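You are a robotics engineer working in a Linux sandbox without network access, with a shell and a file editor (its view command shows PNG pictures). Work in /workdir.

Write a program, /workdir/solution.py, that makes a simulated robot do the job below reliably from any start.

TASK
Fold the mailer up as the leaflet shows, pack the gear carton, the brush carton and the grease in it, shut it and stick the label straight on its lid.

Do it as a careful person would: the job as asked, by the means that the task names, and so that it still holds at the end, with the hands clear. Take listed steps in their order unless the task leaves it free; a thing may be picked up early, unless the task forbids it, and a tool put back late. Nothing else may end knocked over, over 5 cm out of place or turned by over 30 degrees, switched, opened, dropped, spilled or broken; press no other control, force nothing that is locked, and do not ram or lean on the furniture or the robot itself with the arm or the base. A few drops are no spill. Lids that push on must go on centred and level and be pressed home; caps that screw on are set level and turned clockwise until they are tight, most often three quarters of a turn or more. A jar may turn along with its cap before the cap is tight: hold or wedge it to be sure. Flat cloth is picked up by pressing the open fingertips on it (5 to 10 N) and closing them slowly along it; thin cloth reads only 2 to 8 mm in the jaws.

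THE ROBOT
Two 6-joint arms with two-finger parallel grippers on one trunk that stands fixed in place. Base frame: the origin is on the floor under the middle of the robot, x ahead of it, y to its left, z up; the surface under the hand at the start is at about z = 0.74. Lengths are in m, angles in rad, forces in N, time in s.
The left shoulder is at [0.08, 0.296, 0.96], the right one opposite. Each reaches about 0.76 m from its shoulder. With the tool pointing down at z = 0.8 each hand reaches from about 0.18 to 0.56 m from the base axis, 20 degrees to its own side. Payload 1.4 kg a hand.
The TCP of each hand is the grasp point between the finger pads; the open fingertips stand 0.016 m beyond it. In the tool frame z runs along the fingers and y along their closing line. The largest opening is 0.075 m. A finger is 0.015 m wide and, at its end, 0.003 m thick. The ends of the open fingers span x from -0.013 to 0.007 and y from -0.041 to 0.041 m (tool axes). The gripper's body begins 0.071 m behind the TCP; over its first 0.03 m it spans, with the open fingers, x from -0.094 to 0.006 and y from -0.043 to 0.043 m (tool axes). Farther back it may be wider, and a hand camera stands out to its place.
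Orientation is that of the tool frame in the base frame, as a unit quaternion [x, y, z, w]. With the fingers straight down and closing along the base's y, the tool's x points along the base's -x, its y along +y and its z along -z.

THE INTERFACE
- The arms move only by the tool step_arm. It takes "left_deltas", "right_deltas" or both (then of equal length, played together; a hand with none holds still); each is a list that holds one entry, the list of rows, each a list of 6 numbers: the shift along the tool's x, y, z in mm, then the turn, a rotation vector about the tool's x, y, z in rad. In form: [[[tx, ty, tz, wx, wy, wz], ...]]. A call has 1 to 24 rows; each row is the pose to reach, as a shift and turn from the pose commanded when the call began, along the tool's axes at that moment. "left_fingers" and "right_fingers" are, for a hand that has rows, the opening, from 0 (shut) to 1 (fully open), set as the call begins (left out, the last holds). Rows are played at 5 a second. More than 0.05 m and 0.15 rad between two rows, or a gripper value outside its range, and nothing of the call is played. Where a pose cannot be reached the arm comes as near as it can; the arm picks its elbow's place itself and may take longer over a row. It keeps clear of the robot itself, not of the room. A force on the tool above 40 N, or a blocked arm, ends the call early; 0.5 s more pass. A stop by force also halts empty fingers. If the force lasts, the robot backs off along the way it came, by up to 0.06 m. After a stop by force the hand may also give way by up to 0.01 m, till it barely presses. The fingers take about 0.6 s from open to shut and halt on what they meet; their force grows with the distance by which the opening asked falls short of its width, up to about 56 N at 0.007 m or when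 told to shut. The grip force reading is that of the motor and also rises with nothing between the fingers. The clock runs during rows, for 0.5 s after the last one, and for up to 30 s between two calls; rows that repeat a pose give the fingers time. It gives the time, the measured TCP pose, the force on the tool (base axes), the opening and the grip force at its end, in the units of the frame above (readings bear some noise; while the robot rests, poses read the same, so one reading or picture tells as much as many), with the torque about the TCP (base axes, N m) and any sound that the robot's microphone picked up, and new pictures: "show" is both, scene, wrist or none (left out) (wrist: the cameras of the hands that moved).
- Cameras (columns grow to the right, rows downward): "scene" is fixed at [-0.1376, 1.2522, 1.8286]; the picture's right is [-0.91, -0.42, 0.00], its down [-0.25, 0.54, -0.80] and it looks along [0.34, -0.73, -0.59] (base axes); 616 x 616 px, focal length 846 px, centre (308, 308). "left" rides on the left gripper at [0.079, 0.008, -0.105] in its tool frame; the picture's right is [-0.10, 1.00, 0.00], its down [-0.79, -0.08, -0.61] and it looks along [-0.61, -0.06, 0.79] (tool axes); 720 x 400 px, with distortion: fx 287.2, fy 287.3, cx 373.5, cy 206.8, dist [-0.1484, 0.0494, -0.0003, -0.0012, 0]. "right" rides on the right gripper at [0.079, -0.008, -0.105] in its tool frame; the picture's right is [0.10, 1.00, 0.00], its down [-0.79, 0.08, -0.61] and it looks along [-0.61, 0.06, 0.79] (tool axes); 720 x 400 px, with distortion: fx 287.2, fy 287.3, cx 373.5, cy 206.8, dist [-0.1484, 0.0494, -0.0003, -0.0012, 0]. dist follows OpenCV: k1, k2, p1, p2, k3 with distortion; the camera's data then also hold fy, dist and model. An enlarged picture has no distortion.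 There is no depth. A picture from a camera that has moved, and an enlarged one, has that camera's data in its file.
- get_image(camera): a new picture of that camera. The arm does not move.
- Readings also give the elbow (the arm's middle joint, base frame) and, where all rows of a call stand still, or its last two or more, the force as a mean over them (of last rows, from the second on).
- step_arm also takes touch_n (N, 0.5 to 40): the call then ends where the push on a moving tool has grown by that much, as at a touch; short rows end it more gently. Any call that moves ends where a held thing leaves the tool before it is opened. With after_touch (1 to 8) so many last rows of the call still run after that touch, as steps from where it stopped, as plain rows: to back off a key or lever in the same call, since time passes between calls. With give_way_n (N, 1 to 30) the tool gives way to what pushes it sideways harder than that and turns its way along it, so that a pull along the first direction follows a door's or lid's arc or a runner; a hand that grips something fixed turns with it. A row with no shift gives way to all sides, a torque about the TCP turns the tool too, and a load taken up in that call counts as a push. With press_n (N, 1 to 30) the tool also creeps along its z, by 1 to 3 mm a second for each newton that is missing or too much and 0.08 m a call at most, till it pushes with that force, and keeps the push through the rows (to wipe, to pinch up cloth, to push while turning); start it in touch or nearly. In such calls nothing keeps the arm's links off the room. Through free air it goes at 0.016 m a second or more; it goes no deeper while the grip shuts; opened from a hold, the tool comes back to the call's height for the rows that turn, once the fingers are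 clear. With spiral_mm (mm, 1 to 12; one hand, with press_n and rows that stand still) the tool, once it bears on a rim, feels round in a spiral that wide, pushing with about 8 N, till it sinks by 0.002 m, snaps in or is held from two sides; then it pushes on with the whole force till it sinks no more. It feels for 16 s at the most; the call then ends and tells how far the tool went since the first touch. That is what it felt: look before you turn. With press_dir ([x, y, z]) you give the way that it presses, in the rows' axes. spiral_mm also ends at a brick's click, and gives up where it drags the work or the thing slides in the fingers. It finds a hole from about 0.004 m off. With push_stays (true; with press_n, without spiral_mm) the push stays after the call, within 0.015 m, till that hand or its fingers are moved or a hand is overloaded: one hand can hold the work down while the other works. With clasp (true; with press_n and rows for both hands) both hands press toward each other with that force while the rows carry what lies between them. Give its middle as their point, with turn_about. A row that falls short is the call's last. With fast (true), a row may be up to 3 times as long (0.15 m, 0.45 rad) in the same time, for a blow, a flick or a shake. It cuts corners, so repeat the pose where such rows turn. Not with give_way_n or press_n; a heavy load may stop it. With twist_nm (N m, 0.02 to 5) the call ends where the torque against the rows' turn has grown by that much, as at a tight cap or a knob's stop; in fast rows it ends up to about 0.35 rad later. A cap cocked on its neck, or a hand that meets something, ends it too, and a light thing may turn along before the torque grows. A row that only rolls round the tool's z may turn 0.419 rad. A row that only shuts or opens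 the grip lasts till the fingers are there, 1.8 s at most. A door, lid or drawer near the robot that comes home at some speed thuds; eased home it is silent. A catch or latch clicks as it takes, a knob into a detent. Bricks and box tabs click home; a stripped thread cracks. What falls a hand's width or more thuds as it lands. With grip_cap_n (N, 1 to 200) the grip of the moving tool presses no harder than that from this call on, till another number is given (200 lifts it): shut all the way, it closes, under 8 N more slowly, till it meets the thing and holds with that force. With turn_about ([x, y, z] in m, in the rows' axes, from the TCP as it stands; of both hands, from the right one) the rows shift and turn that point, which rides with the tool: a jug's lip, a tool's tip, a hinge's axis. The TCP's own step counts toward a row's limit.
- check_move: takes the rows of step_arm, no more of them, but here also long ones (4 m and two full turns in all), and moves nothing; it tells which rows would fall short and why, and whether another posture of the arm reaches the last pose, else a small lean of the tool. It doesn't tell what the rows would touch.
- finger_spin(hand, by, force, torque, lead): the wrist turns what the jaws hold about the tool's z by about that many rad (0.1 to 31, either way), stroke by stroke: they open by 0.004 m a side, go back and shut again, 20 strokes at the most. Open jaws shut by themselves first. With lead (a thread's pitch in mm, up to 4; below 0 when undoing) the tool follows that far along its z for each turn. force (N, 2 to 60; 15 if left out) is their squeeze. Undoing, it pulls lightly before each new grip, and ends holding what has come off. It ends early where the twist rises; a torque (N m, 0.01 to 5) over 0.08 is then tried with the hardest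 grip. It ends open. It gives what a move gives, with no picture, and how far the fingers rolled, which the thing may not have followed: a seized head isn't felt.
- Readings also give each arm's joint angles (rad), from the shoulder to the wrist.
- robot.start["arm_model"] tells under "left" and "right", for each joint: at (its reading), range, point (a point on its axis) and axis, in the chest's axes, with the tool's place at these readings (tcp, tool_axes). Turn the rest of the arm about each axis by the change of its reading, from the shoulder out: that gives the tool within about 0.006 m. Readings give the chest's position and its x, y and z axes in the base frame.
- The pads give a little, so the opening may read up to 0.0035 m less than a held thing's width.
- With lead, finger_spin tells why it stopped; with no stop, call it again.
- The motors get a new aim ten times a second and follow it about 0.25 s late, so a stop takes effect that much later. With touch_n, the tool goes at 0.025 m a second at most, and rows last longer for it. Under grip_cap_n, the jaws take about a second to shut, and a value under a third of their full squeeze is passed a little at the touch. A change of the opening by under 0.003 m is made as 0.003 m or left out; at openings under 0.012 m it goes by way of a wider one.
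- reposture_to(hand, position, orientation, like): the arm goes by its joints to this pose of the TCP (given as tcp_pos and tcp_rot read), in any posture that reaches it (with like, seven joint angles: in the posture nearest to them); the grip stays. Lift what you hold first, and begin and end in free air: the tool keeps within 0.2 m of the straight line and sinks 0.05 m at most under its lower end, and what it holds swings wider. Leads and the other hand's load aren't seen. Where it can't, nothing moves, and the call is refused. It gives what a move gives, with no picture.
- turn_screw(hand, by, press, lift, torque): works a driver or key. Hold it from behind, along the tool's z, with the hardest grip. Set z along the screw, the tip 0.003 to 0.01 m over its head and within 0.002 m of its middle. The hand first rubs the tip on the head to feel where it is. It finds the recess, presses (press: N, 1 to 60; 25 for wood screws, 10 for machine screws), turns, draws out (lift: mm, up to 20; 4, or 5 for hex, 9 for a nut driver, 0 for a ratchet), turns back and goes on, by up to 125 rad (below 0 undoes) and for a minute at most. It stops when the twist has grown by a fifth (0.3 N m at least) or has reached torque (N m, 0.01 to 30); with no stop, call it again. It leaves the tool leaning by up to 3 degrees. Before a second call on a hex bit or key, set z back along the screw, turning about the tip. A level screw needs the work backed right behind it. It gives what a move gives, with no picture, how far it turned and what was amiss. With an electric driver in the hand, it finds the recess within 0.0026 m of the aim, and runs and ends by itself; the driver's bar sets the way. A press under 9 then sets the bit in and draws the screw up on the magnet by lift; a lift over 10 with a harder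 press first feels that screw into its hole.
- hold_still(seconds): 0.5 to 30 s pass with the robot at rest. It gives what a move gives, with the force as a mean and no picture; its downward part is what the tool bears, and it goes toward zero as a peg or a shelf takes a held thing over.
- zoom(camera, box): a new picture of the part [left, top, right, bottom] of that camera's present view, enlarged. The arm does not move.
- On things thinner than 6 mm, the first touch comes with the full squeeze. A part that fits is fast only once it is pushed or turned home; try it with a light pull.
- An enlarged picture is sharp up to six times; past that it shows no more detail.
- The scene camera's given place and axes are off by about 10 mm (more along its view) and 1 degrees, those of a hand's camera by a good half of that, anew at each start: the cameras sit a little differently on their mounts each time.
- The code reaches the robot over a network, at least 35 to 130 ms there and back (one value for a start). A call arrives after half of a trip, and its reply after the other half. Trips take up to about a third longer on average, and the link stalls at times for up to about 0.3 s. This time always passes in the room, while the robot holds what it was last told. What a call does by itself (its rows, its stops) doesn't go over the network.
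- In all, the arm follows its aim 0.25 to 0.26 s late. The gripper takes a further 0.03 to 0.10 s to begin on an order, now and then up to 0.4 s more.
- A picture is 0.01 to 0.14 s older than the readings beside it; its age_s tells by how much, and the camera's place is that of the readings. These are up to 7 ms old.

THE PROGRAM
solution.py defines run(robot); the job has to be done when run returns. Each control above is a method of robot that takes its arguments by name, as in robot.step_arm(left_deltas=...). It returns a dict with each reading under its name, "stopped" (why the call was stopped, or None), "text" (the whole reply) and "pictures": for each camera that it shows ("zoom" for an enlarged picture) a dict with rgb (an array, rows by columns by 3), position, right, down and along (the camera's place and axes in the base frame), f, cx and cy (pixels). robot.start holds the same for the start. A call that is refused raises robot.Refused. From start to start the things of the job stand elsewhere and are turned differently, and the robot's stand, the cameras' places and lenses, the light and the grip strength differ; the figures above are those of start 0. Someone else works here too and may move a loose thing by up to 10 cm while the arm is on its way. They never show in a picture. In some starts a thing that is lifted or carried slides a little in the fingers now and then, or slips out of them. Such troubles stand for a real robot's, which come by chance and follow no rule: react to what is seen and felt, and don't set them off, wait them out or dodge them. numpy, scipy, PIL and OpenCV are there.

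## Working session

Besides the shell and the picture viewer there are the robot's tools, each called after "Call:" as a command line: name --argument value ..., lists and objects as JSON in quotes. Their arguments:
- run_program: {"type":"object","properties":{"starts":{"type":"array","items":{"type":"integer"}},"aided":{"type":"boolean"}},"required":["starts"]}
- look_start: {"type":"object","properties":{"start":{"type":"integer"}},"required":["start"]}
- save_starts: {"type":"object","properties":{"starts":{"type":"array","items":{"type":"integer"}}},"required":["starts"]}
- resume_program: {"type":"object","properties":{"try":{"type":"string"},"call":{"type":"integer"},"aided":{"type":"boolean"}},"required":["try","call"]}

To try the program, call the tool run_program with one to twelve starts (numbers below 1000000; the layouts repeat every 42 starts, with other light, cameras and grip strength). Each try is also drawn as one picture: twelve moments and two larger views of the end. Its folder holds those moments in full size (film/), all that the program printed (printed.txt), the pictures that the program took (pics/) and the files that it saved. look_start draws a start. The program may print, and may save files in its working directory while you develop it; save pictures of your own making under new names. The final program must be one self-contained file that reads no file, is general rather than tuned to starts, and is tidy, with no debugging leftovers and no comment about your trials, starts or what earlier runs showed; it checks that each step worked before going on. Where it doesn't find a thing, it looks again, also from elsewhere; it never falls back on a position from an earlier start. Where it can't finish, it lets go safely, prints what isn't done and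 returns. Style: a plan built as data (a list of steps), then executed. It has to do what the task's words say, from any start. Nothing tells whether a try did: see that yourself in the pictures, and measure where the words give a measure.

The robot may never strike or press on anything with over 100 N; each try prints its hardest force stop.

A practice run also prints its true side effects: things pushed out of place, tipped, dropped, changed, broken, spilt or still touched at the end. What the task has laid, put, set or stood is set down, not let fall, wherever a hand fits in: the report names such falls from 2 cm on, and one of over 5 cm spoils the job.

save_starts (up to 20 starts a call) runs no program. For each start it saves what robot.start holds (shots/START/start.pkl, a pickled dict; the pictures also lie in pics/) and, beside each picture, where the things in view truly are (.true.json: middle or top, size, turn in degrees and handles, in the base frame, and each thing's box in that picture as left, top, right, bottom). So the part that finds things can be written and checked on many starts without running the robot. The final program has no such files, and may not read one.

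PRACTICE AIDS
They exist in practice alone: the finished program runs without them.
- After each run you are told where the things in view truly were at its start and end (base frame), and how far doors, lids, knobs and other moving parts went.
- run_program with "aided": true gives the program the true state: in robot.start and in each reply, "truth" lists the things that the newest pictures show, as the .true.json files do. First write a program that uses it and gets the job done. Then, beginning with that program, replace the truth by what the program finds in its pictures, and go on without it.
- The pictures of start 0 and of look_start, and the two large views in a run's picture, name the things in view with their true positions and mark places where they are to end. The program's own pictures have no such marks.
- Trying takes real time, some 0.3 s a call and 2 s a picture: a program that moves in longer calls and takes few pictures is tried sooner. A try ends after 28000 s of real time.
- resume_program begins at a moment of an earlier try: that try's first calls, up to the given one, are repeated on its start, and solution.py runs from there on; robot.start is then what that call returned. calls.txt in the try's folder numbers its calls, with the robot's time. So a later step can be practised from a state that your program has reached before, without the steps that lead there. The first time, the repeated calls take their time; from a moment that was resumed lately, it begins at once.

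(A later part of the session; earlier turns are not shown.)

```bash
cd /workdir; for s in 47 65 96; do echo == $s; grep -n 'trim\|!!' runs/092_start$s/log.txt | cut -c1-140; done
```

```text
== 47
202:   !! 325 stopped in row 2 (left hand): the held thing left the tool; the commanded pose is now the 
211:   trim left 0 [-2 -4 1 -3 -7 -5]
218:   trim right 0 [8 2 -19 11 11 4]
219:   trim left 1 [-2 -1 5 -5 2 5]
225:   trim right 1 [7 -5 8 -4 -5 3]
236:   trim right 2 [4 -8 11 -5 4 7]
249:   !! 379 stopped in row 2 (left hand): the force on the tool passed its limit at 40 N (the readings
250:!!!! Setback at 'roll and lock the right wall': stopped in row 2 (left hand): the force on the tool passed its limit at 40 N (the readin
253:   trim right 0 [-3 3 8 -8 -6 -4]
257:   trim left 0 [4 4 -6 8 5 -6]
260:   trim left 1 [-5 2 6 -3 -1 1]
266:   trim right 1 [0 9 -8 0 -1 2]
280:   trim right 2 [-42 -20 68 -73 -53 -6]
287:   trim right 3 [-13 -49 80 -63 -15 -12]
301:   trim right 4 [-10 -67 105 -82 -17 -7]
308:   trim right 5 [-25 -49 87 -58 -32 -10]
322:   trim right 6 [-32 -23 74 -75 -50 -2]
329:   trim right 7 [-24 -21 61 -64 -39 -1]
331:!!!! Setback at 'roll and lock the right wall': the card doesn't stay as it should
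336:   trim left 2 [5 -1 1 4 7 7]
351:   trim right 8 [-43 -2 45 -44 -55 -23]
365:   trim right 9 [-24 -10 49 -40 -32 -24]
372:   trim right 10 [-23 -15 52 -40 -31 -25]
386:   trim right 11 [-19 -14 44 -30 -25 -23]
393:   trim right 12 [-17 -16 53 -39 -27 -17]
448:   trim right 13 [-22 5 24 -18 -24 -25]
459:   trim right 14 [-18 1 30 -20 -16 -27]
465:   trim right 15 [-29 -6 28 -17 -21 -28]
472:   trim right 16 [-20 -10 31 -16 -18 -22]
493:   trim right 17 [-24 -0 23 -15 -30 -21]
498:   trim right 18 [-29 -30 39 -25 -26 -22]
502:   trim right 19 [-14 4 14 -14 -17 -18]
546:   trim right 20 [-15 10 11 -20 -21 -9]
561:   trim right 21 [-19 6 24 -24 -9 -23]
573:   trim right 22 [-5 0 20 -35 -12 5]
585:   trim right 23 [-10 -24 43 -30 -15 -7]
604:   trim right 24 [-12 -3 18 -8 -14 -11]
== 65
1:   trim left inf [7 6 -14 9 3 6]
2:   trim left inf [15 4 -9 8 11 20]
3:   trim left inf [5 -6 14 -20 -0 7]
4:   trim left inf [4 -1 7 -4 9 13]
5:   trim right inf [-3 -3 10 -15 5 -7]
6:   trim right inf [-0 -5 12 -7 2 2]
7:   trim right inf [3 9 -15 3 -3 -2]
8:   trim right inf [7 12 -16 14 -3 3]
54:   trim left inf [2 -8 10 -0 12 1]
114:   trim left inf [2 9 -13 9 2 2]
148:   trim left inf [1 -8 14 -8 2 1]
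181:   trim left inf [1 -7 14 -6 -4 0]
211:   trim left inf [13 2 -9 2 11 10]
217:   trim left inf [8 -2 14 -18 5 12]
228:   !! 348 stopped in row 2 (left hand): the held thing left the tool; the commanded pose is now the 
230:   !! 351 stopped in row 2 (left hand): the held thing left the tool; the commanded pose is now the 
232:   !! 354 stopped in row 2 (left hand): the held thing left the tool; the commanded pose is now the 
241:   trim left 0 [-2 -2 -1 1 -3 -7]
248:   trim right 0 [8 6 -11 6 16 6]
249:   trim left 1 [-5 10 -5 0 0 -1]
258:   trim right 1 [4 -15 19 -1 4 -4]
262:   trim right 2 [5 -6 14 -17 0 12]
285:   !! 415 stopped in row 2 (right hand): the held thing left the tool; the commanded pose is now the
290:   trim right 0 [4 0 3 -5 -3 4]
297:   trim left 0 [4 -6 -3 5 20 2]
298:   trim right 1 [-4 4 -10 12 -0 -8]
307:   trim left 1 [1 3 -23 20 -8 3]
319:   trim left 2 [2 -6 12 -4 4 -0]
325:   trim left 3 [-2 -6 13 -7 3 -9]
355:   trim right 2 [1 3 -4 0 -2 -4]
470:   trim left 20 [-2 -6 12 -15 -2 -0]
484:   trim right 9 [1 4 10 -16 -1 5]
514:   trim right 11 [-2 -9 19 -10 3 -2]
== 96
1:   trim left inf [-0 -1 13 -12 -2 -3]
2:   trim right inf [1 12 9 -17 -2 -1]
3:   trim right inf [5 -5 -5 13 7 3]
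166:   trim left inf [3 7 -12 8 -1 1]
182:   trim left inf [1 -12 10 -11 -1 10]
198:   trim left inf [-1 -3 13 -9 -3 -3]
209:   !! 342 stopped in row 2 (left hand): the held thing left the tool; the commanded pose is now the 
211:   !! 345 stopped in row 2 (left hand): the held thing left the tool; the commanded pose is now the 
221:   trim left 0 [-3 0 -2 2 -6 -2]
228:   trim right 0 [6 5 -11 1 9 4]
229:   trim left 1 [2 4 -5 -1 0 -2]
238:   trim right 1 [7 -3 4 0 -4 5]
249:   trim right 2 [6 -7 8 -3 4 1]
260:   !! 403 stopped in row 2 (right hand): the held thing left the tool; the commanded pose is now the
263:   !! 407 stopped in row 2 (right hand): the held thing left the tool; the commanded pose is now the
268:   trim right 0 [3 2 2 -6 -1 -0]
274:   trim right 1 [0 0 -2 3 2 -2]
278:   trim right 2 [0 0 -2 2 1 -1]
284:   trim left 0 [1 -2 6 2 5 -6]
291:   trim left 1 [0 8 1 5 3 -0]
297:   trim left 2 [-2 7 -15 2 1 -5]
356:   trim right 6 [-3 -10 15 -6 1 3]
415:   trim right 8 [-2 -4 -2 16 -6 3]
442:   trim right 10 [1 -7 15 -10 3 2]
465:   trim right 12 [-2 6 -18 13 -3 1]
```

```bash
cd /workdir; sed -n 215,400p runs/092_start47/log.txt | cut -c1-200
```

```text
     . 338 R [53 -60 37] m[-3 -2 0] F[-1 -0 -0] w2.7 back=88 box[-2.0 -2.1 -0.1]
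     . 339 R [52 -64 37] m[-2 3 0] F[-1 0 -0] w27.5  box[-2.2 -2.2 0.1]
     . 340 R [52 -63 113] m[-2 2 4] F[0 0 1] w27.5  box[-2.2 -2.2 0.1]
   trim right 0 [8 2 -19 11 11 4]
   trim left 1 [-2 -1 5 -5 2 5]
   measure [344, 345] [391 184 -0] moved[-0.5 -1.8 0.3] 0.2s sc 195 ag 0.83 err[1.7 0.3 -0.1] 
     . 346 L [-52 -59 66] m[-0 1 1] F[-1 -0 2] w32.0  box[-1.7 -0.3 0.1]
     . 347 L [-52 -60 36] m[0 2 1] F[-0 -0 1] w32.0  box[-1.7 -0.3 0.1]
     . 348 L [-52 -59 36] m[0 2 1] F[-0 -0 1] w2.7  box[-2.4 -2.1 0.8]
     . 349 L [-52 -59 35] m[0 2 2] F[-0 -0 -7] w2.7  box[-2.4 -2.1 0.8]
   trim right 1 [7 -5 8 -4 -5 3]
   measure [352, 353, 354] [388 185 0] moved[-1.1 -3.1 0.7] 0.4s sc 217 ag 0.81 err[1.3 -1.1 -0.1] 
  do raise_side_moves  R+1 WallPinch try 0 354
     . 356 R [235 -28 56] m[-1 2 1] F[-1 0 -1] w0.0  box[-1.3 1.1 0.1]
     . 357 L [-52 -29 79] m[0 1 0] F[-0 0 -0] w2.7  box[-1.0 8.1 -0.5] tilt 24
     . 358 R [199 -28 7] m[-1 2 0] F[-1 1 -1] w0.0  box[-0.9 8.1 -0.5] tilt 24
     . 359 L [-54 -48 39] m[3 -5 -0] F[0 -0 -0] w2.7 ri=3 rt=4 ro=7 box[-6.4 9.4 1.1] tilt 1
     . 359 R [204 -14 10] m[1 4 -0] F[-1 1 -1] w0.0  box[-6.4 9.4 1.1] tilt 1
     . 360 L [-56 -51 36] m[4 -2 1] F[0 -1 -7] w2.7  box[-7.1 7.9 1.4] tilt 1
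     . 361 R [88 -10 101] m[1 0 -3] F[-1 0 -1] w0.0 ri=6 rt=7 ro=87 box[-7.0 7.9 1.4]
     . 363 R [204 -12 110] m[-0 2 1] F[0 -0 0] w0.0 ri=1 rt=1 box[-7.0 7.8 1.3]
   trim right 2 [4 -8 11 -5 4 7]
   measure [365, 366, 367] [395 193 2] moved[-7.3 6.8 1.2] 1.0s sc 286 ag 0.82 err[-0.3 -1.0 -0.1] ro=46(87)
  do lock_side_moves  R+1 WallPinch try 0 367
     . 369 R [201 -11 46] m[-0 1 -1] F[-1 1 -1] w52.0 ro=45 box[0.6 0.8 -0.2]
     . 370 R [120 -9 92] m[1 -1 -3] F[-1 0 -1] w52.0 rt=3 ro=89 box[0.6 0.8 -0.2]
     . 371 R [90 -9 85] m[2 5 1] F[-1 0 -2] w52.0 ri=13 rt=40 box[0.6 0.8 -0.2]
     . 372 R [83 -5 56] m[-3 2 2] F[0 0 -2] w52.0 rt=90 ri=11 rbe=90 box[0.6 0.8 -0.2]
     . 373 R [84 -6 48] m[-7 2 -4] F[0 1 -4] w47.9 rt=99 ri=18 box[0.6 0.8 -0.2]
     . 374 R [76 -4 38] m[2 -0 -7] F[-0 1 -4] w42.2 ri=28 box[0.6 0.8 -0.2]
     . 375 R [79 -2 24] m[2 -2 -5] F[-0 1 -4] w36.0 ri=46 box[0.6 0.8 -0.2]
     . 376 R [83 -2 23] m[-0 -1 -1] F[0 -1 -1] w26.5 ri=58 box[0.6 0.8 -0.2]
     . 377 R [85 -3 23] m[0 -1 -1] F[-0 -0 -1] w23.8 ri=61 box[0.6 0.8 -0.2]
     . 378 R [85 -3 23] m[2 -1 -1] F[0 0 -1] w21.1 ri=73 rt=89 box[0.6 0.8 -0.2]
   !! 379 stopped in row 2 (left hand): the force on the tool passed its limit at 40 N (the readings
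!!!! Setback at 'roll and lock the right wall': stopped in row 2 (left hand): the force on the tool passed its limit at 40 N (the readings are from after the stop); the commanded pose is now the measu
  let go 379
   >> 382 heard: click, click
   trim right 0 [-3 3 8 -8 -6 -4]
     . 386 L [-47 -59 37] m[1 1 0] F[0 0 0] w2.7  box[4.9 -4.7 -1.5]
     . 387 L [-47 -60 36] m[1 1 1] F[-0 -0 1] w27.5  box[4.9 -4.7 -1.5]
     . 388 L [-46 -60 116] m[0 1 1] F[0 0 0] w27.5  box[4.9 -4.7 -1.5]
   trim left 0 [4 4 -6 8 5 -6]
   measure [390, 391] [390 186 -0] moved[6.5 -4.5 -1.7] 0.9s sc 173 ag 0.77 err[1.7 0.3 -0.2] ro=89(90) rt=73(80) ri=98(99)
  take R+1 WallPinch 391
   trim left 1 [-5 2 6 -3 -1 1]
   measure [393, 394] [390 186 0] moved[-0.5 0.0 0.0] 0.3s sc 166 ag 0.76 err[1.2 0.3 -0.2] rt=72(80)
     . 395 L [-52 -58 66] m[0 1 1] F[-0 -0 1] w32.0  box[-1.2 -0.3 0.2]
     . 396 L [-52 -60 37] m[0 3 0] F[-0 -0 0] w32.0  box[-1.2 -0.3 0.2]
     . 397 L [-53 -58 36] m[1 2 1] F[-0 0 0] w2.7  box[-1.9 -2.3 0.8]
     . 398 L [-53 -59 35] m[1 2 2] F[-0 -0 -6] w2.7  box[-1.9 -2.3 0.8]
   trim right 1 [0 9 -8 0 -1 2]
   measure [401, 402, 403] [387 187 1] moved[-1.1 -3.4 0.6] 1.1s sc 198 ag 0.77 err[0.8 -1.0 -0.1] rt=72(80)
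  do lock_side_moves  R+1 WallPinch try 0 403
     . 406 R [92 -3 73] m[-2 -1 -1] F[-0 -0 -0] w36.0 rt=80 ri=99 box[-0.7 1.0 0.0]
     . 407 R [92 -2 23] m[-1 -1 -1] F[-0 0 -0] w36.0  box[-0.7 1.0 0.0]
     . 408 R [89 -4 19] m[-4 0 3] F[-0 -0 -0] w23.1  box[-0.7 1.0 0.0]
     . 409 R [93 -4 16] m[-6 1 6] F[-0 -1 1] w19.0  box[-0.7 1.0 0.0]
     . 410 R [92 -3 19] m[-2 -1 2] F[0 -1 1] w13.9  box[-0.7 1.0 0.0]
     . 411 R [91 -3 20] m[-0 -0 2] F[0 -0 -1] w9.2  box[-0.7 1.0 0.0]
     . 412 R [89 -6 19] m[1 2 3] F[0 1 -3] w9.5  box[-0.7 1.0 0.0]
     . 413 R [90 -5 19] m[1 2 2] F[1 0 -2] w10.9  box[-0.7 1.0 0.0]
     . 414 R [89 -5 20] m[1 1 2] F[3 -2 1] w11.9 rt=82 box[-0.8 1.5 0.3]
     . 415 R [94 -2 23] m[-3 -1 -1] F[3 -2 3] w23.8 ri=97 box[-0.7 1.0 0.0]
     . 416 R [97 -3 101] m[-7 -0 1] F[3 -3 4] w23.8  box[-0.7 1.0 0.0]
   trim right 2 [-42 -20 68 -73 -53 -6]
   measure [418, 419, 420] [388 188 1] moved[-0.6 1.3 -0.1] 2.1s sc 186 ag 0.76 err[0.3 0.3 -0.2] rbe=85(90) ro=89(90) rt=77(83) ri=92(97)
     . 422 R [90 7 75] m[-3 -2 -1] F[2 -2 3] w4.1  box[-0.2 -0.4 0.1]
     . 424 R [91 6 67] m[-3 -1 -1] F[2 -2 2] w4.1  box[-0.2 -0.4 0.1]
     . 425 R [91 4 64] m[-3 0 2] F[2 -2 -2] w4.1  box[-0.2 -0.4 0.1]
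     . 426 R [89 4 63] m[-2 1 2] F[2 -2 -6] w4.1  box[-0.2 -0.4 0.1]
     . 427 R [91 6 115] m[-4 -2 1] F[2 -2 3] w4.1  box[-0.2 -0.4 0.1]
   trim right 3 [-13 -49 80 -63 -15 -12]
   measure [429, 430, 431] [387 188 1] moved[0.1 -1.0 0.2] 2.0s sc 141 ag 0.72 err[0.4 -0.7 0.0] ro=90(90) rt=77(83) ri=91(96)
  do lock_side_moves  R+1 WallPinch try 1 431
     . 433 R [93 -3 74] m[-2 -1 -2] F[1 -1 1] w36.0  box[-0.3 0.6 -0.1]
     . 434 R [92 -3 24] m[-1 -0 -2] F[1 -1 1] w36.0  box[-0.3 0.6 -0.1]
     . 435 R [90 -6 19] m[-5 2 3] F[1 -2 2] w23.1  box[-0.3 0.6 -0.1]
     . 436 R [93 -5 17] m[-6 1 5] F[1 -2 2] w19.0  box[-0.3 0.6 -0.1]
     . 437 R [92 -4 20] m[-2 0 1] F[2 -2 3] w13.9  box[-0.3 0.6 -0.1]
     . 438 R [91 -4 20] m[-0 1 2] F[2 -2 1] w8.8 rt=84 box[-0.0 0.6 -0.2]
     . 439 R [89 -7 20] m[1 3 2] F[2 -1 -1] w8.8 ri=95 box[-0.0 0.6 -0.2]
     . 440 R [89 -6 20] m[1 2 1] F[2 -1 -1] w9.9 rt=87 box[-0.3 1.1 0.1]
     . 441 R [90 -6 21] m[0 2 1] F[3 -2 1] w11.6 ri=93 box[-0.3 1.1 0.1]
     . 442 R [93 -3 23] m[-2 -1 -1] F[3 -2 4] w23.5  box[-0.3 0.9 0.1]
     . 443 R [97 -3 103] m[-6 -0 -1] F[3 -3 4] w23.5  box[-0.3 0.6 -0.1]
   trim right 4 [-10 -67 105 -82 -17 -7]
   measure [445, 446, 447] [388 188 1] moved[-0.4 0.6 -0.1] 2.6s sc 176 ag 0.76 err[-0.1 -0.1 -0.1] rbe=85(90) ro=89(90) rt=76(87) ri=93(92)
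     . 449 R [90 6 76] m[-2 -1 -2] F[2 -2 3] w4.1  box[0.2 0.1 -0.1]
     . 453 R [92 6 67] m[-4 -1 -2] F[2 -2 3] w4.1  box[0.2 0.1 -0.1]
     . 454 R [92 3 64] m[-4 1 2] F[2 -2 -2] w4.1  box[0.2 0.1 -0.1]
     . 455 R [90 2 63] m[-2 2 2] F[2 -2 -6] w4.1  box[0.2 0.1 -0.1]
     . 456 R [92 4 115] m[-4 0 0] F[3 -3 3] w4.1  box[0.2 0.1 -0.1]
   trim right 5 [-25 -49 87 -58 -32 -10]
   measure [458, 459, 460] [388 188 1] moved[0.5 0.7 -0.2] 0.6s sc 198 ag 0.82 err[0.5 0.6 -0.2] ro=89(90) rt=77(87) ri=92(92)
  do lock_side_moves  R+1 WallPinch try 2 460
     . 462 R [94 -4 73] m[-3 0 -1] F[2 -2 2] w36.0  box[-0.3 -0.6 0.1]
     . 463 R [92 -4 23] m[-1 0 -1] F[2 -2 2] w36.0  box[-0.3 -0.6 0.1]
     . 464 R [90 -7 19] m[-5 3 3] F[2 -2 2] w23.1  box[-0.3 -0.6 0.1]
     . 465 R [92 -7 17] m[-5 3 5] F[2 -2 2] w19.0  box[-0.3 -0.6 0.1]
     . 466 R [91 -5 20] m[-1 1 2] F[2 -2 3] w13.9  box[-0.1 -0.6 0.1]
     . 467 R [90 -5 19] m[0 1 3] F[2 -2 1] w9.2  box[-0.1 -0.6 0.1]
     . 468 R [89 -7 19] m[1 3 3] F[2 -2 -0] w8.8 rt=89 box[-0.1 -0.6 0.1]
     . 469 R [89 -7 19] m[1 3 2] F[3 -1 -0] w9.9 ri=90 box[-0.3 0.1 0.1]
     . 470 R [89 -7 19] m[1 3 2] F[3 -2 2] w11.6 rt=91 box[-0.4 0.6 0.4]
     . 471 R [93 -4 23] m[-2 0 -1] F[3 -3 4] w23.8 li=98 box[-0.4 -0.1 0.4]
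     . 472 R [96 -3 102] m[-6 -0 -1] F[3 -3 4] w23.8  box[-0.4 -0.1 0.4]
   trim right 6 [-32 -23 74 -75 -50 -2]
   measure [474, 475, 476] [389 188 1] moved[-0.3 0.3 0.1] 0.8s sc 229 ag 0.79 err[0.1 0.2 -0.0] rbe=85(90) ro=89(90) rt=75(90) ri=94(89)
     . 478 R [92 6 77] m[-5 -1 -4] F[3 -3 3] w4.1  box[-0.0 -0.2 0.0]
     . 482 R [92 5 66] m[-5 -0 -0] F[2 -3 3] w4.1  box[-0.0 -0.2 0.0]
     . 483 R [93 3 64] m[-5 2 2] F[3 -3 -1] w4.1  box[-0.0 -0.2 0.0]
     . 484 R [91 2 64] m[-4 3 2] F[3 -2 -5] w4.1  box[-0.0 -0.2 0.0]
     . 485 R [94 5 115] m[-7 -1 0] F[3 -3 4] w4.1  box[-0.0 -0.2 0.0]
   trim right 7 [-24 -21 61 -64 -39 -1]
   measure [487, 488, 489] [389 187 1] moved[0.7 -0.1 0.1] 1.7s sc 164 ag 0.77 err[0.7 0.1 0.0] ro=90(90) rt=77(90) ri=92(89)
!!!! Setback at 'roll and lock the right wall': the card doesn't stay as it should
  let go 489
     . 490 L [-51 -56 36] m[-0 2 1] F[-0 0 1] w2.7 back=90 box[-0.5 -1.1 -0.0]
     . 491 L [-52 -55 36] m[0 0 1] F[-0 -0 1] w27.5  box[-0.5 -1.1 -0.0]
     . 492 L [-52 -54 117] m[0 -1 0] F[-0 -0 0] w27.5  box[-0.4 -1.1 -0.1]
   trim left 2 [5 -1 1 4 7 7]
   measure [494, 495] [387 187 1] moved[0.6 -1.5 -0.1] 1.0s sc 219 ag 0.80 err[0.7 -0.0 0.3] ro=90(90) rt=64(90) ri=85(89)
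   route 20.4s from [387 187 1]
        roll and lock the right wall   R+1 WallPinch [427 47 53] 25 ['R+1 WallPinch 8']
        pack the three items           L-1 - [427 47 53] 20 
        turn in the lid's right wing   R+1 TuckPinch [367 -33 8] 25 ['R+1 WallPinch 7']
  take R+1 WallPinch 495
   measure [497, 498] [387 186 1] moved[0.6 -0.0 -0.1] 0.6s sc 143 ag 0.77 err[1.6 -0.5 -0.1] rt=74(90) ri=93(89)
     . 499 L [-52 -57 68] m[-0 0 -1] F[0 0 -1] w32.0  box[-1.6 0.5 0.1]
     . 500 L [-52 -57 38] m[-0 1 -1] F[-0 0 -1] w32.0  box[-1.6 0.5 0.1]
     . 501 L [-52 -57 37] m[-0 0 -0] F[-0 -0 0] w2.7  box[-2.0 -0.8 0.4]
     . 502 L [-52 -57 37] m[-0 0 0] F[-0 -0 -8] w2.7  box[-1.9 -0.7 0.4]
  carry to [427 47 53] 502
     . 505 L [153 -37 38] m[-0 1 -1] F[0 0 -1] w2.7  box[139.0 38.3 53.1]
     . 506 L [-52 -57 37] m[-0 1 0] F[-0 -0 -8] w2.7  box[-0.9 0.3 0.5]
   trim right 8 [-43 -2 45 -44 -55 -23]
   measure [509, 510, 511] [425 49 54] moved[-2.8 0.0 0.5] 0.6s sc 178 ag 0.79 err[-2.0 -0.1 -0.3] rbe=85(90) rt=82(90) ri=100(89)
  do lock_side_moves  R+1 WallPinch try 0 511
     . 513 R [91 -6 68] m[-1 2 4] F[1 -4 2] w36.0  box[2.0 0.0 0.1]
     . 514 R [91 -4 21] m[-0 -0 1] F[1 -3 2] w36.0  box[2.0 0.0 0.1]
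     . 515 R [85 -9 14] m[-0 5 7] F[0 -4 2] w23.1  box[2.0 0.0 0.1]
     . 516 R [88 -9 16] m[-1 5 6] F[0 -3 1] w19.0  box[2.0 0.0 0.1]
     . 517 R [91 -5 19] m[-2 2 3] F[0 -3 2] w13.9  box[2.0 0.0 0.1]
     . 518 R [92 -6 18] m[-1 2 3] F[0 -3 0] w9.2  box[2.0 0.0 0.1]
     . 519 R [90 -5 18] m[1 1 3] F[1 -3 -2] w9.2  box[2.0 0.0 0.1]
     . 520 R [90 -4 19] m[0 1 3] F[1 -4 -2] w9.9  box[2.0 0.0 0.1]
     . 521 R [91 -5 18] m[-1 2 3] F[2 -4 -2] w11.9  box[2.0 -0.7 -0.2]
     . 522 R [92 -4 20] m[-1 0 1] F[0 -3 2] w23.8  box[2.0 -0.7 -0.2]
     . 523 R [93 -8 99] m[-2 4 3] F[0 -3 2] w23.8  box[2.0 -0.7 -0.2]
   trim right 9 [-24 -10 49 -40 -32 -24]
   measure [525, 526, 527] [425 47 53] moved[0.4 -1.0 -0.3] 1.4s sc 179 ag 0.78 err[-1.6 -0.4 -0.1] rbe=85(90) ro=90(90) rt=82(90) ri=99(89)
     . 529 R [89 2 72] m[-1 2 2] F[0 -3 2] w4.1  box[1.6 0.4 0.1]
     . 532 R [90 3 65] m[-2 2 1] F[0 -3 1] w4.1  box[1.6 0.4 0.1]
     . 533 R [89 3 64] m[-2 2 2] F[0 -3 -3] w4.1  box[1.6 0.4 0.1]
     . 534 R [89 3 64] m[-1 2 2] F[0 -2 -8] w4.1  box[1.6 0.4 0.1]
     . 535 R [90 1 113] m[-2 4 3] F[0 -3 2] w4.1  box[1.6 0.4 0.1]
   trim right 10 [-23 -15 52 -40 -31 -25]
   measure [537, 538, 539] [426 47 53] moved[1.3 0.1 -0.0] 2.5s sc 157 ag 0.75 err[-0.4 -0.2 0.2] rbe=85(90) ro=90(90) rt=74(90) ri=89(89)
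  do lock_side_moves  R+1 WallPinch try 1 539
     . 541 R [93 -7 69] m[-2 3 3] F[0 -3 2] w36.0  box[0.3 0.3 0.1]
     . 542 R [92 -6 20] m[-1 2 2] F[0 -3 2] w36.0  box[0.3 0.3 0.1]
     . 543 R [86 -10 15] m[-1 6 6] F[0 -2 1] w23.1  box[0.3 0.3 0.1]
     . 544 R [87 -10 16] m[-0 6 6] F[0 -3 1] w19.0  box[0.3 0.3 0.1]
     . 545 R [91 -4 21] m[-1 1 1] F[0 -3 1] w13.9  box[0.3 0.3 0.1]
     . 546 R [91 -5 20] m[-0 1 2] F[0 -2 -0] w9.2  box[0.3 0.3 0.1]
     . 547 R [89 -4 20] m[2 0 2] F[1 -3 -2] w9.2  box[0.3 0.3 0.1]
     . 548 R [89 -4 20] m[2 -0 2] F[2 -3 -3] w9.9  box[0.3 0.3 0.1]
     . 549 R [90 -5 20] m[0 2 2] F[2 -3 -3] w11.6  box[0.8 -0.6 -0.5]
     . 550 R [90 -4 20] m[0 0 2] F[1 -3 2] w23.5  box[0.8 -0.6 -0.5]
     . 551 R [92 -7 99] m[-2 3 3] F[0 -2 1] w23.5  box[0.8 -0.6 -0.5]
   trim right 11 [-19 -14 44 -30 -25 -23]
   measure [553, 554, 555] [425 46 53] moved[0.3 -1.1 -0.5] 1.5s sc 178 ag 0.80 err[-0.6 -0.6 -0.1] rbe=85(90) ro=90(90) rt=82(91) ri=98(88)
     . 557 R [89 2 71] m[-2 2 2] F[0 -3 2] w4.1  box[0.6 0.4 0.1]
     . 559 R [90 3 64] m[-3 2 2] F[0 -2 1] w4.1  box[0.6 0.4 0.1]
     . 560 R [89 3 64] m[-2 1 2] F[0 -2 -4] w4.1  box[0.6 0.4 0.1]
     . 561 R [88 4 64] m[-1 1 2] F[0 -2 -8] w4.1  box[0.6 0.4 0.1]
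     . 562 R [90 2 114] m[-2 3 2] F[0 -2 1] w4.1  box[0.6 0.4 0.1]
   trim right 12 [-17 -16 53 -39 -27 -17]
   measure [564, 565, 566] [425 46 53] moved[-0.3 0.1 0.1] 1.0s sc 183 ag 0.81 err[-0.9 -0.5 -0.0] rbe=85(90) ro=90(90) rt=82(91) ri=98(88)
## pack the three items | call 566 t 1160 pics 143 cpu 168 real 2067
     . 567 L [-51 -55 37] m[0 1 -0] F[0 -0 -0] w2.7  box[0.3 1.1 0.4]
     . 568 L [-51 -55 37] m[1 0 -0] F[0 -0 -0] w27.5  box[0.3 1.1 0.4]
     . 569 L [-52 -55 116] m[1 -0 1] F[-0 -0 1] w27.5  box[0.3 1.2 0.4]
  do gear carton  L-1 - try 0 569
     . 571 L [-95 275 79] m[1 -1 -2] F[0 0 -1] w75.1  box[0.4 1.1 0.3]
```

```bash
cd /workdir; cat src/g_moves.py
```

```text
# ---------------------------------------------------------------- folding the walls

def over_finger(under, away, then):
    """The holder lifts its end of the blank, a finger goes under it, and the floor is pressed on the bench again."""
    grip, lean = BRIDGES[0].tip, hinge(np.array([-0.215, 0, 0]), [0, 1, 0], -5.7 * DEG)
    brace = then[1] * [-1, -1, 0]
    return [Move({WORKER: [raised(away, 80), raised(away, 25)]}, fingers={WORKER: 0.0}), Move({HOLDER: grip}, rest=0),
            Move({HOLDER: lean @ grip}, 0.005, lean=lean, span=Bridge.span),
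            Move({WORKER: [away, under]}, 0.007),
            Move({HOLDER: [(grip, brace), (grip, brace + press(11))], WORKER: then}, 0.004, lean=np.eye(4))]


def lift_front_moves(angles, peak=78):
    """The finger wedges the wall up by its edge; twice, since a fresh crease is stiff."""
    contact = ("front", (62, -104), (62, -113), {0: (90, 25, -38)})
    path = arc(angles, "front", contact, 28, peak, 3.0, 2.0)
    back = slack(arc(angles, "front", contact, peak - 6, spring_back(peak) - 15))
    under = shifted(path[0][0], 0, -7, 0)
    away = shifted(under, 0, -22, 0)
    lift = over_finger(under, away, path[0])
    return lift + [Move({WORKER: path[1:]}, 0.006, card={"front": 40}, dwell=1), Move({WORKER: back + [away]}, 0.01)] \
        + lift[1:] + [Move({WORKER: path[1:]}, 0.006, card={"front": peak}, dwell=1),
                      Move({WORKER: back + [shifted(back[-1], 0, -15, 50)]}, 0.012, card={"front": spring_back(peak - 14)})]


def front_moves(angles, peak=148):
    """The finger's flank pushes the wall's edge until the wall is steep, then the fingertips press it down."""
    contact = ("front", (45, -104), (45, -113), {30: (90, 30, -22), 100: (90, 30, -5)})
    path = arc(angles, "front", contact, angles["front"], peak, 2.6, 3.0)
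    first = shifted(path[0][0], 0, -8, -2)
    back = slack(arc(angles, "front", contact, peak - 6, spring_back(peak) - 15))
    return [Move({WORKER: [raised(first, 70), raised(first, 8), first]}, fingers={WORKER: 0.0}),
            Move({WORKER: [path[0][0]] + path[:2]}, 0.005), Move({WORKER: path[2:4]}, 0.006),
            Move({WORKER: path[4:8]}, 0.006, card={"front": 85}),
            Move({WORKER: path[8:]}, 0.007, card={"front": peak}, exact=True, dwell=3),
            Move({WORKER: back + [raised(back[-1], 50)]}, 0.015, card={"front": spring_back(peak)})]


BACK_STANCES = {27: (0, 10, 55), 90: (30, 10, 30), 150: (50, 0, 20)}
TUCK_CONTACT = ("tuck", (55, 242), (77, 242), BACK_STANCES)


def lifting_tuck(angles, last, x=55, inward=0.7):
    """Path that swings the back wall up by the tuck flap, with a push that keeps the finger under the flap.
    The steeper the flap, the lower the fingertips aim, so that its round corner stays above them."""
    path = []
    for back in np.linspace(angles["back"], last, int(np.ceil((last - angles["back"]) / 8)) + 1):
        y = np.interp(back, (27, 60), (241, 228))
        path += arc({**angles, "lid": 9}, "back", ("tuck", (x, y), (77, y), BACK_STANCES), back, back, 1.2)
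    return [(tip, push + [-inward, 0, 0]) for tip, push in path]


def lift_back_moves(angles, peak=68):
    """The wall is lifted so far that the lid's weight can't rock the blank back."""
    under = hand_at(62, 242, 6, BACK_STANCES[27])
    back = slack(arc(angles, "back", TUCK_CONTACT, peak, spring_back(peak) - 18))
    return over_finger(under, shifted(under, 38, 0, 0), (under, np.array([-0.7, 0, 0.5]))) \
        + [Move({WORKER: lifting_tuck({**angles, "back": 4}, peak)}, 0.014, card={"back": peak}, dwell=1),
           Move({WORKER: back + [shifted(back[-1], 50, 0, 15)]}, 0.025, card={"back": spring_back(peak - 10)})]


def back_moves(angles, peak=150):
    """The finger lifts the tuck flap from its side, slides down the lid and presses the wall."""
    now, stances = angles["back"], BACK_STANCES
    wall = ("back", (50, 102), (50, 102), stances)
    first = arc(angles, "back", TUCK_CONTACT, now - 7, now - 7)[0][0]
    away = shifted(first, 62, 0, 3)
    rise = lifting_tuck({**angles, "back": min(now, 55)}, 90, 36, 0.5)
    over = [arc({**angles, "lid": 3}, "back", ("lid", (50, y), (82, 222), stances), angle, angle, force)[0]
            for y, angle, force in ((185, 112, 1.0), (170, 124, 1.1), (145, 130, 1.4), (120, 133, 2.0))]
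    over += arc(angles, "back", wall, 135, 135, 3.0) + arc(angles, "back", wall, peak, peak, 14)
    back = slack(arc(angles, "back", wall, peak - 6, 125))
    back += slack(arc(angles, "back", ("lid", (50, 185), (82, 222), stances), 112, spring_back(peak) - 15))
    return [Move({WORKER: [raised(away, 60), away, first]}, fingers={WORKER: 0.0}),
            Move({WORKER: rise[:3]}, 0.012), Move({WORKER: rise[3:5]}, 0.012), Move({WORKER: rise[5:]}, 0.016, card={"back": 92}),
            Move({WORKER: over[:-1]}, 0.014, card={"back": 140}),
            Move({WORKER: over[-1]}, 0.014, card={"back": peak}, dwell=3),
            Move({WORKER: back}, 0.02, card={"back": spring_back(peak)}, rest=0),
            Move({WORKER: shifted(back[-1], 60, 0, 20)}, 0.02)]


def ear_moves(angles, end, peak=161):
    """Push an ear round from its outer face, far enough for it to spring back to square."""
    ear, sign = f"right {end} ear", 1 if end == "back" else -1
    stances = {0: (0, 30, 40), 70: (0, 32, 30), 120: (0, 45, 30)} if end == "back" else {0: (100, 45, 0)}
    contact = (ear, (133, 78 * sign), (133, 92 * sign), stances)
    path = arc(angles, ear, contact, angles[ear], peak, 1.0)
    back = slack(arc(angles, ear, contact, peak - 8, 135 if end == "back" else spring_back(peak) - 25))
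    first = shifted(path[0][0], 0, 9 * sign, 0)
    if end == "back":
        way_in = [shifted(first, 60, -25, 70), shifted(first, 45, 0, 25), shifted(first, 25, 0, 3)]
    else:
        way_in = [raised(first, 70)]
    return [Move({WORKER: way_in + [first]}, 0.02, fingers={WORKER: 0.0}),
            Move({WORKER: path}, 0.008, card={ear: peak}, exact=True, dwell=2),
            Move({WORKER: back + [raised(back[-1], 55)]}, 0.012,
                 card={"right front ear": angles["right front ear"], ear: spring_back(peak)})]


def square_back_moves(angles, peak=93):
    """Folding the ears leaves the back wall leaning; a push on the lid's wing stands it up again."""
    contact = ("right wing", (115, 178), (130, 178), {0: (10, 25, 48)})
    path = arc({**angles, "lid": 6, "right wing": 6}, "back", contact, angles["back"], peak, 0.8)
    first = slack(arc(angles, "back", contact, angles["back"] - 8, angles["back"] - 8))[0]
    last = slack(arc(angles, "back", contact, 76, 76))[0]
    return [Move({WORKER: [shifted(first, 60, -50, 30), shifted(first, 45, 0, 15), first]}, fingers={WORKER: 0.0}),
            Move({WORKER: path}, 0.014, card={"back": peak}, exact=True),
            Move({WORKER: [last, shifted(last, 50, 0, 15)]}, 0.012, card={"back": 87})]


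SIDE_CONTACT = ("right inner", (190, -10), (212, -10), {15: (0, 25, 40), 50: (0, 30, 42), 90: (0, 38, 22)})
ROLLED = {"right outer": 90, "right top": 82, "right inner": 98}
LOCKED = {**ROLLED, "right front ear": 90, "right back ear": 90}


def raise_side_moves(angles):
    """The holder tips the box back so that a finger gets under the side flap's end and swings it upright."""
    grip, give = WALL_PINCH.tip, 0 if angles["left inner"] > 45 else 12
    tipped = [tilted(HALF_DEPTH, -24 * share) @ hinge(np.array([0, -HALF_DEPTH * MM, 0]), [1, 0, 0], give * share * DEG) @ grip
              for share in (0, 0.5, 1)]
    path = arc(angles, "right outer", SIDE_CONTACT, 14, 97, 0.9, 0.4)
    back = slack(arc(angles, "right outer", SIDE_CONTACT, 85, 35))
    under = hand_at(198, -26, 7, (0, 25, 42))
    away = shifted(under, 36, 0, 0)
    return [Move({WORKER: [raised(away, 100), raised(away, 50)]}, fingers={WORKER: 0.0}),
            Move({HOLDER: tipped}, 0.006, lean=tilted(HALF_DEPTH, -24)),
            Move({WORKER: [away, under]}, 0.01),
            Move({HOLDER: [tipped[2], tipped[1], raised(grip, 2)], WORKER: [under, raised(under, 5), path[0]]}, 0.005,
                 card={"right outer": 14}, lean=np.eye(4)),
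            Move({HOLDER: (grip, press(8))}),
            Move({WORKER: path}, 0.014, card={"right outer": 97}, dwell=2),
            Move({WORKER: back + [shifted(back[-1], 15, 0, 60)]}, 0.025, card={"right outer": 50})]


def astride(width, roll=0):
    return hand_at(96.5 - width / 2, -6, 20, (0, 38, roll), (3, 0))


def rolled(roll):
    top = min(0.7 * roll, 88)
    return {"right outer": 91, "right top": top, "right inner": roll - top}


def rolling(roll, width=52, reach=191):
    """One open fingertip on the inner wall, which is rolled over by so many degrees."""
    frame = panel_frames(rolled(roll))["right inner"]
    x, _, z = apply(frame, np.array([reach, 0, -1.4]) * MM) / MM + [0, 0, 1.4]
    tip = hand_at(x + np.interp(roll, (60, 110), (2.5, 0)), -6, z, (0, 38, np.interp(roll, (0, 70), (22, 0))), (3, width / 2))
    return tip, np.interp(roll, (0, 40), (1, 2.2)) * frame[:3, 2] if roll < 125 else press(2.5)


def roll_flap_moves(angles):
    """One finger stands the side flap up and rolls its inner wall over."""
    roll = angles["right top"] + angles["right inner"]
    if roll < 30:
        rise = arc({**angles, **rolled(0)}, "right outer", SIDE_CONTACT, min(angles["right outer"], 55) - 7, 91, 0.8)
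    else:
        rise = arc(angles, "right outer", SIDE_CONTACT[:3] + ({0: (0, 38, 10)},), min(angles["right outer"], 80) - 7, 91, 0.8)
    rise = [(tip @ pose([0, -0.026, 0]), push) for tip, push in rise]
    first, rolls = rise[0][0], np.linspace(10 if roll < 30 else roll, 100, 10)
    return [Move({WORKER: [shifted(first, 45, 0, 45), shifted(first, 25, 0, 15), first]}, fingers={WORKER: 0.052}, grip_cap_n=200),
            Move({WORKER: rise}, 0.014, card={"right outer": 91})] \
        + [Move({WORKER: [rolling(roll) for roll in part]}, 0.007, card=rolled(part[-1])) for part in (rolls[:5], rolls[5:])]


def catch_roll_moves(angles):
    """A rolled wall that has sprung open is stood up from outside, with the other finger beyond its edge."""
    def outside(outer):
        x, _, z = apply(panel_frames({"right outer": outer})["right outer"], np.array([142, 0, -1.4]) * MM) / MM
        return hand_at(x + 8 * np.cos(outer * DEG), -6, z, (0, 38, 0), (3, -37))

    now = min(angles["right outer"], 90)
    first = shifted(outside(now), 4, 0, 0)
    return [Move({WORKER: [raised(first, 60), first]}, 0.012, {WORKER: 0.074}, grip_cap_n=200),
            Move({WORKER: [(outside(outer), np.array([-1.2, 0, 0])) for outer in np.linspace(now, 91, 5)]}, 0.006, card=rolled(117)),
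            Move({WORKER: shifted(outside(91), 7, 0, 0)}, 0.003, {WORKER: 0.06})]


def lock_side_moves(angles):
    """The fingers shut gently on the rolled wall, so that its tabs drop into their slots."""
    roll, grip = angles["right top"] + angles["right inner"], astride(12)
    if angles["right outer"] > 75 and roll > 110:
        moves = [Move({WORKER: [raised(grip, 95), raised(grip, 50)]}, fingers={WORKER: 0.036}, grip_cap_n=200),
                 Move({WORKER: grip}, 0.008)]
    else:
        moves = roll_flap_moves(angles) if roll < 95 else catch_roll_moves(angles)
        moves += [Move({WORKER: rolling(*stage)}, 0.005, {WORKER: stage[1] * MM})
                  for stage in ((120, 48, 195), (138, 42, 200), (152, 36, 206))]
        moves += [Move({WORKER: (astride(27), press(1))}, 0.003, {WORKER: 0.027})]
    return moves + [Move({WORKER: (astride(23), press(1))}, 0.003, {WORKER: 0.023}),
                    Move({WORKER: (astride(19), press(1))}, 0.003, {WORKER: 0.019}, ROLLED, clicks=2),
                    Move({WORKER: astride(14)}, 0.003, {WORKER: 0.014}, clicks=2),
                    Move({WORKER: (grip, press(2))}, fingers={WORKER: 0.0}, clicks=2, grip_cap_n=20, rest=4)] \
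        + [Move({WORKER: (astride(12, -roll), press(4))}, 0.004, clicks=2) for roll in (4, 8, 12)] \
        + [Move({WORKER: grip}, 0.01, {WORKER: 0.024}, grip_cap_n=200, rest=2),
           Move({WORKER: [raised(grip, 54), raised(grip, 80)]}, 0.015)]


def click_side_moves():
    """A press on the top of the rolled wall drives its tabs home."""
    top = hand_at(87.5, 0, 62, (0, 38, 0), CORNER)
    return [Move({WORKER: [raised(top, 45), raised(top, 8)]}, 0.012, {WORKER: 0.003}, exact=True, rest=3),
            Move({WORKER: top}, 0.003)] \
        + [Move({WORKER: (top, press(force))}, 0.005, clicks=2, rest=2) for force in (5, 9)] \
        + [Move({WORKER: [raised(top, 4), raised(top, 50)]}, 0.02)]


# ---------------------------------------------------------------- packing

def opening_for(width):
    return min(width + 0.032, 0.075)


def hover_move(grasp, width):
    return Move({WORKER: raised(grasp, 70)}, fingers={WORKER: opening_for(width)}, grip_cap_n=200, rest=2)


def pick_moves(grasp, width):
    return [Move({WORKER: raised(grasp, 35)}, rest=0), Move({WORKER: grasp}, 0.008, free=True),
            Move({WORKER: grasp}, fingers={WORKER: 0.0}, span=(width - 0.007, width + 0.003), grip_cap_n=18, rest=6),
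            Move({WORKER: [raised(grasp, 15), raised(grasp, 35)]}, 0.015, span=(width - 0.007, width + 0.003), carrying=True)]


def put_moves(grasp, width, rise):
    return [Move({WORKER: [raised(grasp, rise), raised(grasp, 15)]}, 0.02, carrying=True),
            Move({WORKER: (grasp, press(1))}, 0.004, carrying=True),
            Move({WORKER: grasp}, fingers={WORKER: width + 0.008}, grip_cap_n=200, rest=2),
            Move({WORKER: [raised(grasp, 25), raised(grasp, max(rise, 60))]}, 0.015)]


# ---------------------------------------------------------------- wings, tuck flap and lid

# The lid stays this far down only with its flap in the box, where the flap hangs behind the front wall unseen.
HELD_SHUT = 62
WINGS_IN = {"left wing": 90, "right wing": 90}


def lid_angles(lid):
    return {"lid": lid, **({"tuck": 177 - lid} if lid >= HELD_SHUT else {})}


def wing_moves(angles, peak=158):
    """Push a wing round from behind, far enough for it to spring back to about square."""
    wing = "right wing"
    contact = (wing, (121, 181), (130, 181), {0: (90, 45, 0), 90: (75, 45, -12), 150: (55, 50, -15)})
    path = arc(angles, wing, contact, angles[wing], peak, 1.8)
    back = slack(arc(angles, wing, contact, peak - 8, spring_back(peak) - 25))
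    first = shifted(path[0][0], 0, 10, 0)
    return [Move({WORKER: [shifted(first, 60, -30, 20), shifted(first, 45, 0, 10), first]}, 0.02, {WORKER: 0.0}),
            Move({WORKER: path}, 0.008, card={wing: peak}, exact=True, dwell=2),
            Move({WORKER: back + [shifted(back[-1], 50, -20, 20)]}, 0.012, card={wing: spring_back(peak)})]


def bend_tuck_moves(angles, peak=74):
    rest = spring_back(peak)
    return [Move({HOLDER: [(TUCK_PINCH.bent(bend), press(3)) for bend in np.linspace(0, peak, 9)]}, 0.012,
                 card={"tuck": peak}, dwell=2),
            Move({HOLDER: [TUCK_PINCH.bent(bend) for bend in np.linspace(peak, rest, 5)]}, 0.012, card={"tuck": rest})]


def on_tuck(angles, lid, tuck, force=0.0):
    """The worker's fingertips on the tuck flap's face; the push has a part toward the crease, to hold the lid up."""
    frame = panel_frames({**angles, "lid": lid, "tuck": tuck})["tuck"]
    tip = behind(frame, "tuck", (0, 255), (0, 275), (75, 50, -15))
    return tip, force * (frame[:3, 2] - frame[:3, 1] * max(0.0, np.cos(tuck * DEG)))


def lower_lid_moves(angles):
    """Swing the lid down far enough for it to spring back to half open."""
    now = angles["tuck"]
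    first = on_tuck(angles, angles["lid"] - 4, now)[0]
    down = [on_tuck(angles, lid, now + lid / 6, 0.3 + lid / 110) for lid in np.linspace(angles["lid"], 76, 9)]
    up = [on_tuck(angles, lid, now)[0] for lid in (66, 55, 42, 34)]
    return [Move({WORKER: [shifted(first, 110, 0, 25), shifted(first, 30, 0, 20), first]}, 0.02, {WORKER: 0.0}),
            Move({WORKER: down}, 0.014, card={"lid": 76}, dwell=1),
            Move({WORKER: up + [shifted(up[-1], 20, -45, 0)]}, 0.014, card={"lid": 41})]


def curl_tuck_moves(angles, peak=136):
    """The shut fingers' flaring flank pushes the tuck flap's edge toward the lid's hinge, which bends the flap under."""
    def on_edge(lid, tuck, roll, force=0.0):
        _, y, z = apply(panel_frames({**angles, "lid": lid, "tuck": tuck})["tuck"], [0, 0.2755, 0]) / MM
        return hand_at(-14, y - 12 + roll / 2, z - 22, (90, 40, -roll)), force * unit(np.array([0, HALF_DEPTH - y, WALL - z]))

    path = [on_edge(*stage) for stage in np.linspace((angles["lid"], angles["tuck"], 6, 0.8), (40, 110, 6, 2.8), 9)]
    deep = [on_edge(*stage) for stage in np.linspace((39, 118, 9, 2.9), (33, peak, 19, 3.2), 4)]
    back = slack([on_edge(*stage) for stage in ((36, 120, 10), (38, 100, 6), (38, spring_back(peak) - 8, 6))])
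    first = shifted(path[0][0], 0, -12, 8)
    return [Move({WORKER: [raised(first, 40), first]}, 0.015, {WORKER: 0.0}),
            Move(BACKSTOP.bracing(path[:5]), 0.005), Move(BACKSTOP.bracing(path[5:]), 0.005, card={"tuck": 110}),
            Move(BACKSTOP.bracing(deep), 0.005, card={"lid": 33, "tuck": peak}, dwell=1),
            Move(BACKSTOP.bracing(back + [shifted(back[-1], 0, -12, 0), shifted(back[-1], 0, -12, 55)]), 0.01,
                 card={"lid": 38, "tuck": spring_back(peak)})]


def tuck_in_moves(angles, peak=117):
    """One fingertip on the flap's face takes the lid down and curls the flap; the other then sinks the lid,
    so that the flap goes in behind the front wall, while the jaws open to take the first out of its way."""
    def leading(y, z, width=54, roll=18):
        return hand_at(12, y, z, (88, 40, -roll), (CORNER[0], width / 2))

    def curling(lid, tuck, force=0.0, down=0.0):
        face = panel_frames({**angles, "lid": lid, "tuck": tuck})["tuck"]
        _, y, z = apply(face, [0, 0.265, -CARD / 2]) / MM
        return leading(y, z + 1.4), force * face[:3, 2] + press(down)

    lid, now = angles["lid"], angles["tuck"]
    low, first = min(lid + 16, 58), curling(lid - 4, now)[0]
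    dip = [curling(*stage) for stage in ((lid, now, 0.3), ((lid + low) / 2, now + 2, 1.0), (low, now + 12, 1.7))]
    curl = [curling(*stage) for stage in np.linspace((low, now + 24, 2.1, 0.4), (55, peak, 2.4, 1.4), 3)]
    moves = [Move({WORKER: [shifted(first, 0, -10, 20), first]}, 0.012, {WORKER: 0.054}),
             Move(BACKSTOP.bracing(dip), 0.005),
             Move(BACKSTOP.bracing(curl), 0.005, card={"lid": 55, "tuck": peak}, firm=True)]
    for y, z, width, roll, forth, down in ((-44, 70, 53, 17, 1.6, 3), (-47, 64, 51, 14, 1.0, 4.2),
                                           (-53.7, 63.6, 57, 8, 0.3, 4.6), (-67, 63, 70, 3, -0.5, 5)):
        last = leading(y + 0.6 * (peak - 117), z, width, roll)
        moves.append(Move(BACKSTOP.bracing((last, np.array([0, forth, -down]))), 0.003, {WORKER: width * MM},
                          firm=roll > 15, exact=roll < 15, rest=2))
    return moves + [Move(BACKSTOP.bracing(last), 0.003, card=lid_angles(78)),
                    Move({WORKER: [raised(last, 20), shifted(last, 0, -10, 60)]}, 0.008)]


def press_lid_moves(angles):
    contact = ("lid", (0, 208), (0, 208), {0: (60, 35, -10)})
    path = arc({**angles, "tuck": 95}, "lid", contact, min(angles["lid"], 68) - 6, 90, 2.0)
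    return [Move({WORKER: [shifted(path[0][0], 0, -45, 15), raised(path[0][0], 15)]}, 0.02, {WORKER: 0.0}),
            Move({WORKER: path}, 0.005, card={"lid": 90}), Move({WORKER: (path[-1][0], press(5))}, 0.005, dwell=2),
            Move({WORKER: [path[-1][0], raised(path[-1][0], 40)]}, 0.008)]


# ---------------------------------------------------------------- the label
# Label frame: origin in the middle of the end that stands out over the feeder, y along the label, z up.

LABEL_WIDTH, LABEL_LENGTH = 0.056, 0.080
LID_TOP = pose([0, 0, 57.2 * MM], turn([2.2 * DEG, 0, 0]))
LABEL_MIDDLE, OVERHANG, GRIPPED = 20.7, 26.7, 12.0


def label_pinch(reach, rise, slope, skew):
    """Fingertip pose in the label frame: so far in from the end and so high (mm), pointing down the slope."""
    return pose(np.array([0, reach, rise]) * MM, hand_axes(90, skew, slope - 90))


def take_label_moves(slope, skew):
    """The lower finger goes under the label's free end and bends it up at the feeder's edge while the jaws shut."""
    def lifting(bend, width):
        cos, sin = np.cos(slope * DEG), np.sin(slope * DEG)
        return label_pinch(OVERHANG * (1 - np.cos(bend * DEG)) + GRIPPED * cos + width / 2 * sin,
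                           OVERHANG * np.sin(bend * DEG) - GRIPPED * sin + width / 2 * cos, slope, skew)

    width = max(24.0, (6 + GRIPPED * np.sin(slope * DEG)) / np.cos(slope * DEG))
    away, pinch = shifted(lifting(0, width), 0, -30, 0), lifting(slope, 0)
    stages = np.linspace((0, width), (slope / 2, 12), int(np.ceil((width - 12) / 8)) + 1)[1:]
    return [Move({WORKER: [raised(away, 30), away]}, fingers={WORKER: width * MM}, grip_cap_n=200),
            Move({WORKER: lifting(0, width)}, 0.005),
            *(Move({WORKER: lifting(bend, opening)}, 0.003, {WORKER: opening * MM}) for bend, opening in stages),
            Move({WORKER: lifting(slope, 12)}, 0.003),
            Move({WORKER: pinch}, 0.01, {WORKER: 0.0}, rest=4),
            Move({WORKER: shifted(pinch, 0, 3, 10)}, 0.003),
            Move({WORKER: shifted(pinch, 0, 10, 33)}, 0.004),
            Move({WORKER: shifted(pinch, 0, 10, 78)}, 0.005, {WORKER: 0.0})]


def lay_label_moves(place, side, skew, slope=48):
    """Set the label's far end down and lower the rest about it. The other hand then holds it on the lid,
    while the lower finger is drawn off its glue."""
    def holding(angle, *shift):
        free = LABEL_LENGTH / MM - GRIPPED
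        at = label_pinch(GRIPPED + free * (1 - np.cos(angle * DEG)) + (slope - angle) / 40, free * np.sin(angle * DEG), slope - 3, skew)
        return place @ (shifted(at @ pose([0, -0.005, 0]), *shift) if shift else at)

    touch, pin = holding(slope + 2), pose(apply(place, [0, 0.058, 0])) @ hand_at(0, 0, 1.4, (-90 * side, 30, 0), CORNER)
    aside, low = shifted(pin, -85 * side, 45, 40), max(5, -skew / 3)
    return [Move({WORKER: [raised(touch, 30), raised(touch, 10)]}, 0.02, carrying=True),
            Move({HOLDER: aside}, fingers={HOLDER: 0.024}, rest=0, carrying=True),
            Move({WORKER: [holding(angle) for angle in np.linspace(slope + 2, low, 7)]}, 0.003, carrying=True),
            Move({HOLDER: [shifted(pin, -30 * side, 0, 25), raised(pin, 12)]}, 0.012, rest=0),
            Move({HOLDER: [pin, (pin, press(5))]}, 0.004),
            Move({WORKER: holding(low, 0, 0, 0)}, fingers={WORKER: 0.01}, rest=2),
            Move({WORKER: holding(low, 0, -12, -1)}, 0.002), Move({WORKER: holding(low, 0, -30, 0)}, 0.003),
            Move({WORKER: holding(low, 0, -45, 50)}, 0.012),
            Move({HOLDER: [pin, raised(pin, 15), aside]}, 0.012, rest=0)]


def smooth_label_moves(place):
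    """Dab the label down from its far end to its near end."""
    tips = [pose(apply(place, [0, y * MM, 0])) @ hand_at(0, 0, 1.4, (0, 15, 0), CORNER) for y in (72, 56, 40, 24, 7)]
    moves = [Move({WORKER: raised(tips[0], 40)}, fingers={WORKER: 0.028})]
    for tip in tips:
        moves += [Move({WORKER: raised(tip, 10)}, 0.02, rest=0), Move({WORKER: [tip, (tip, press(4))]}, 0.005),
                  Move({WORKER: [tip, raised(tip, 10)]}, 0.01, rest=0)]
    return moves + [Move({WORKER: raised(tips[-1], 50)})]
```

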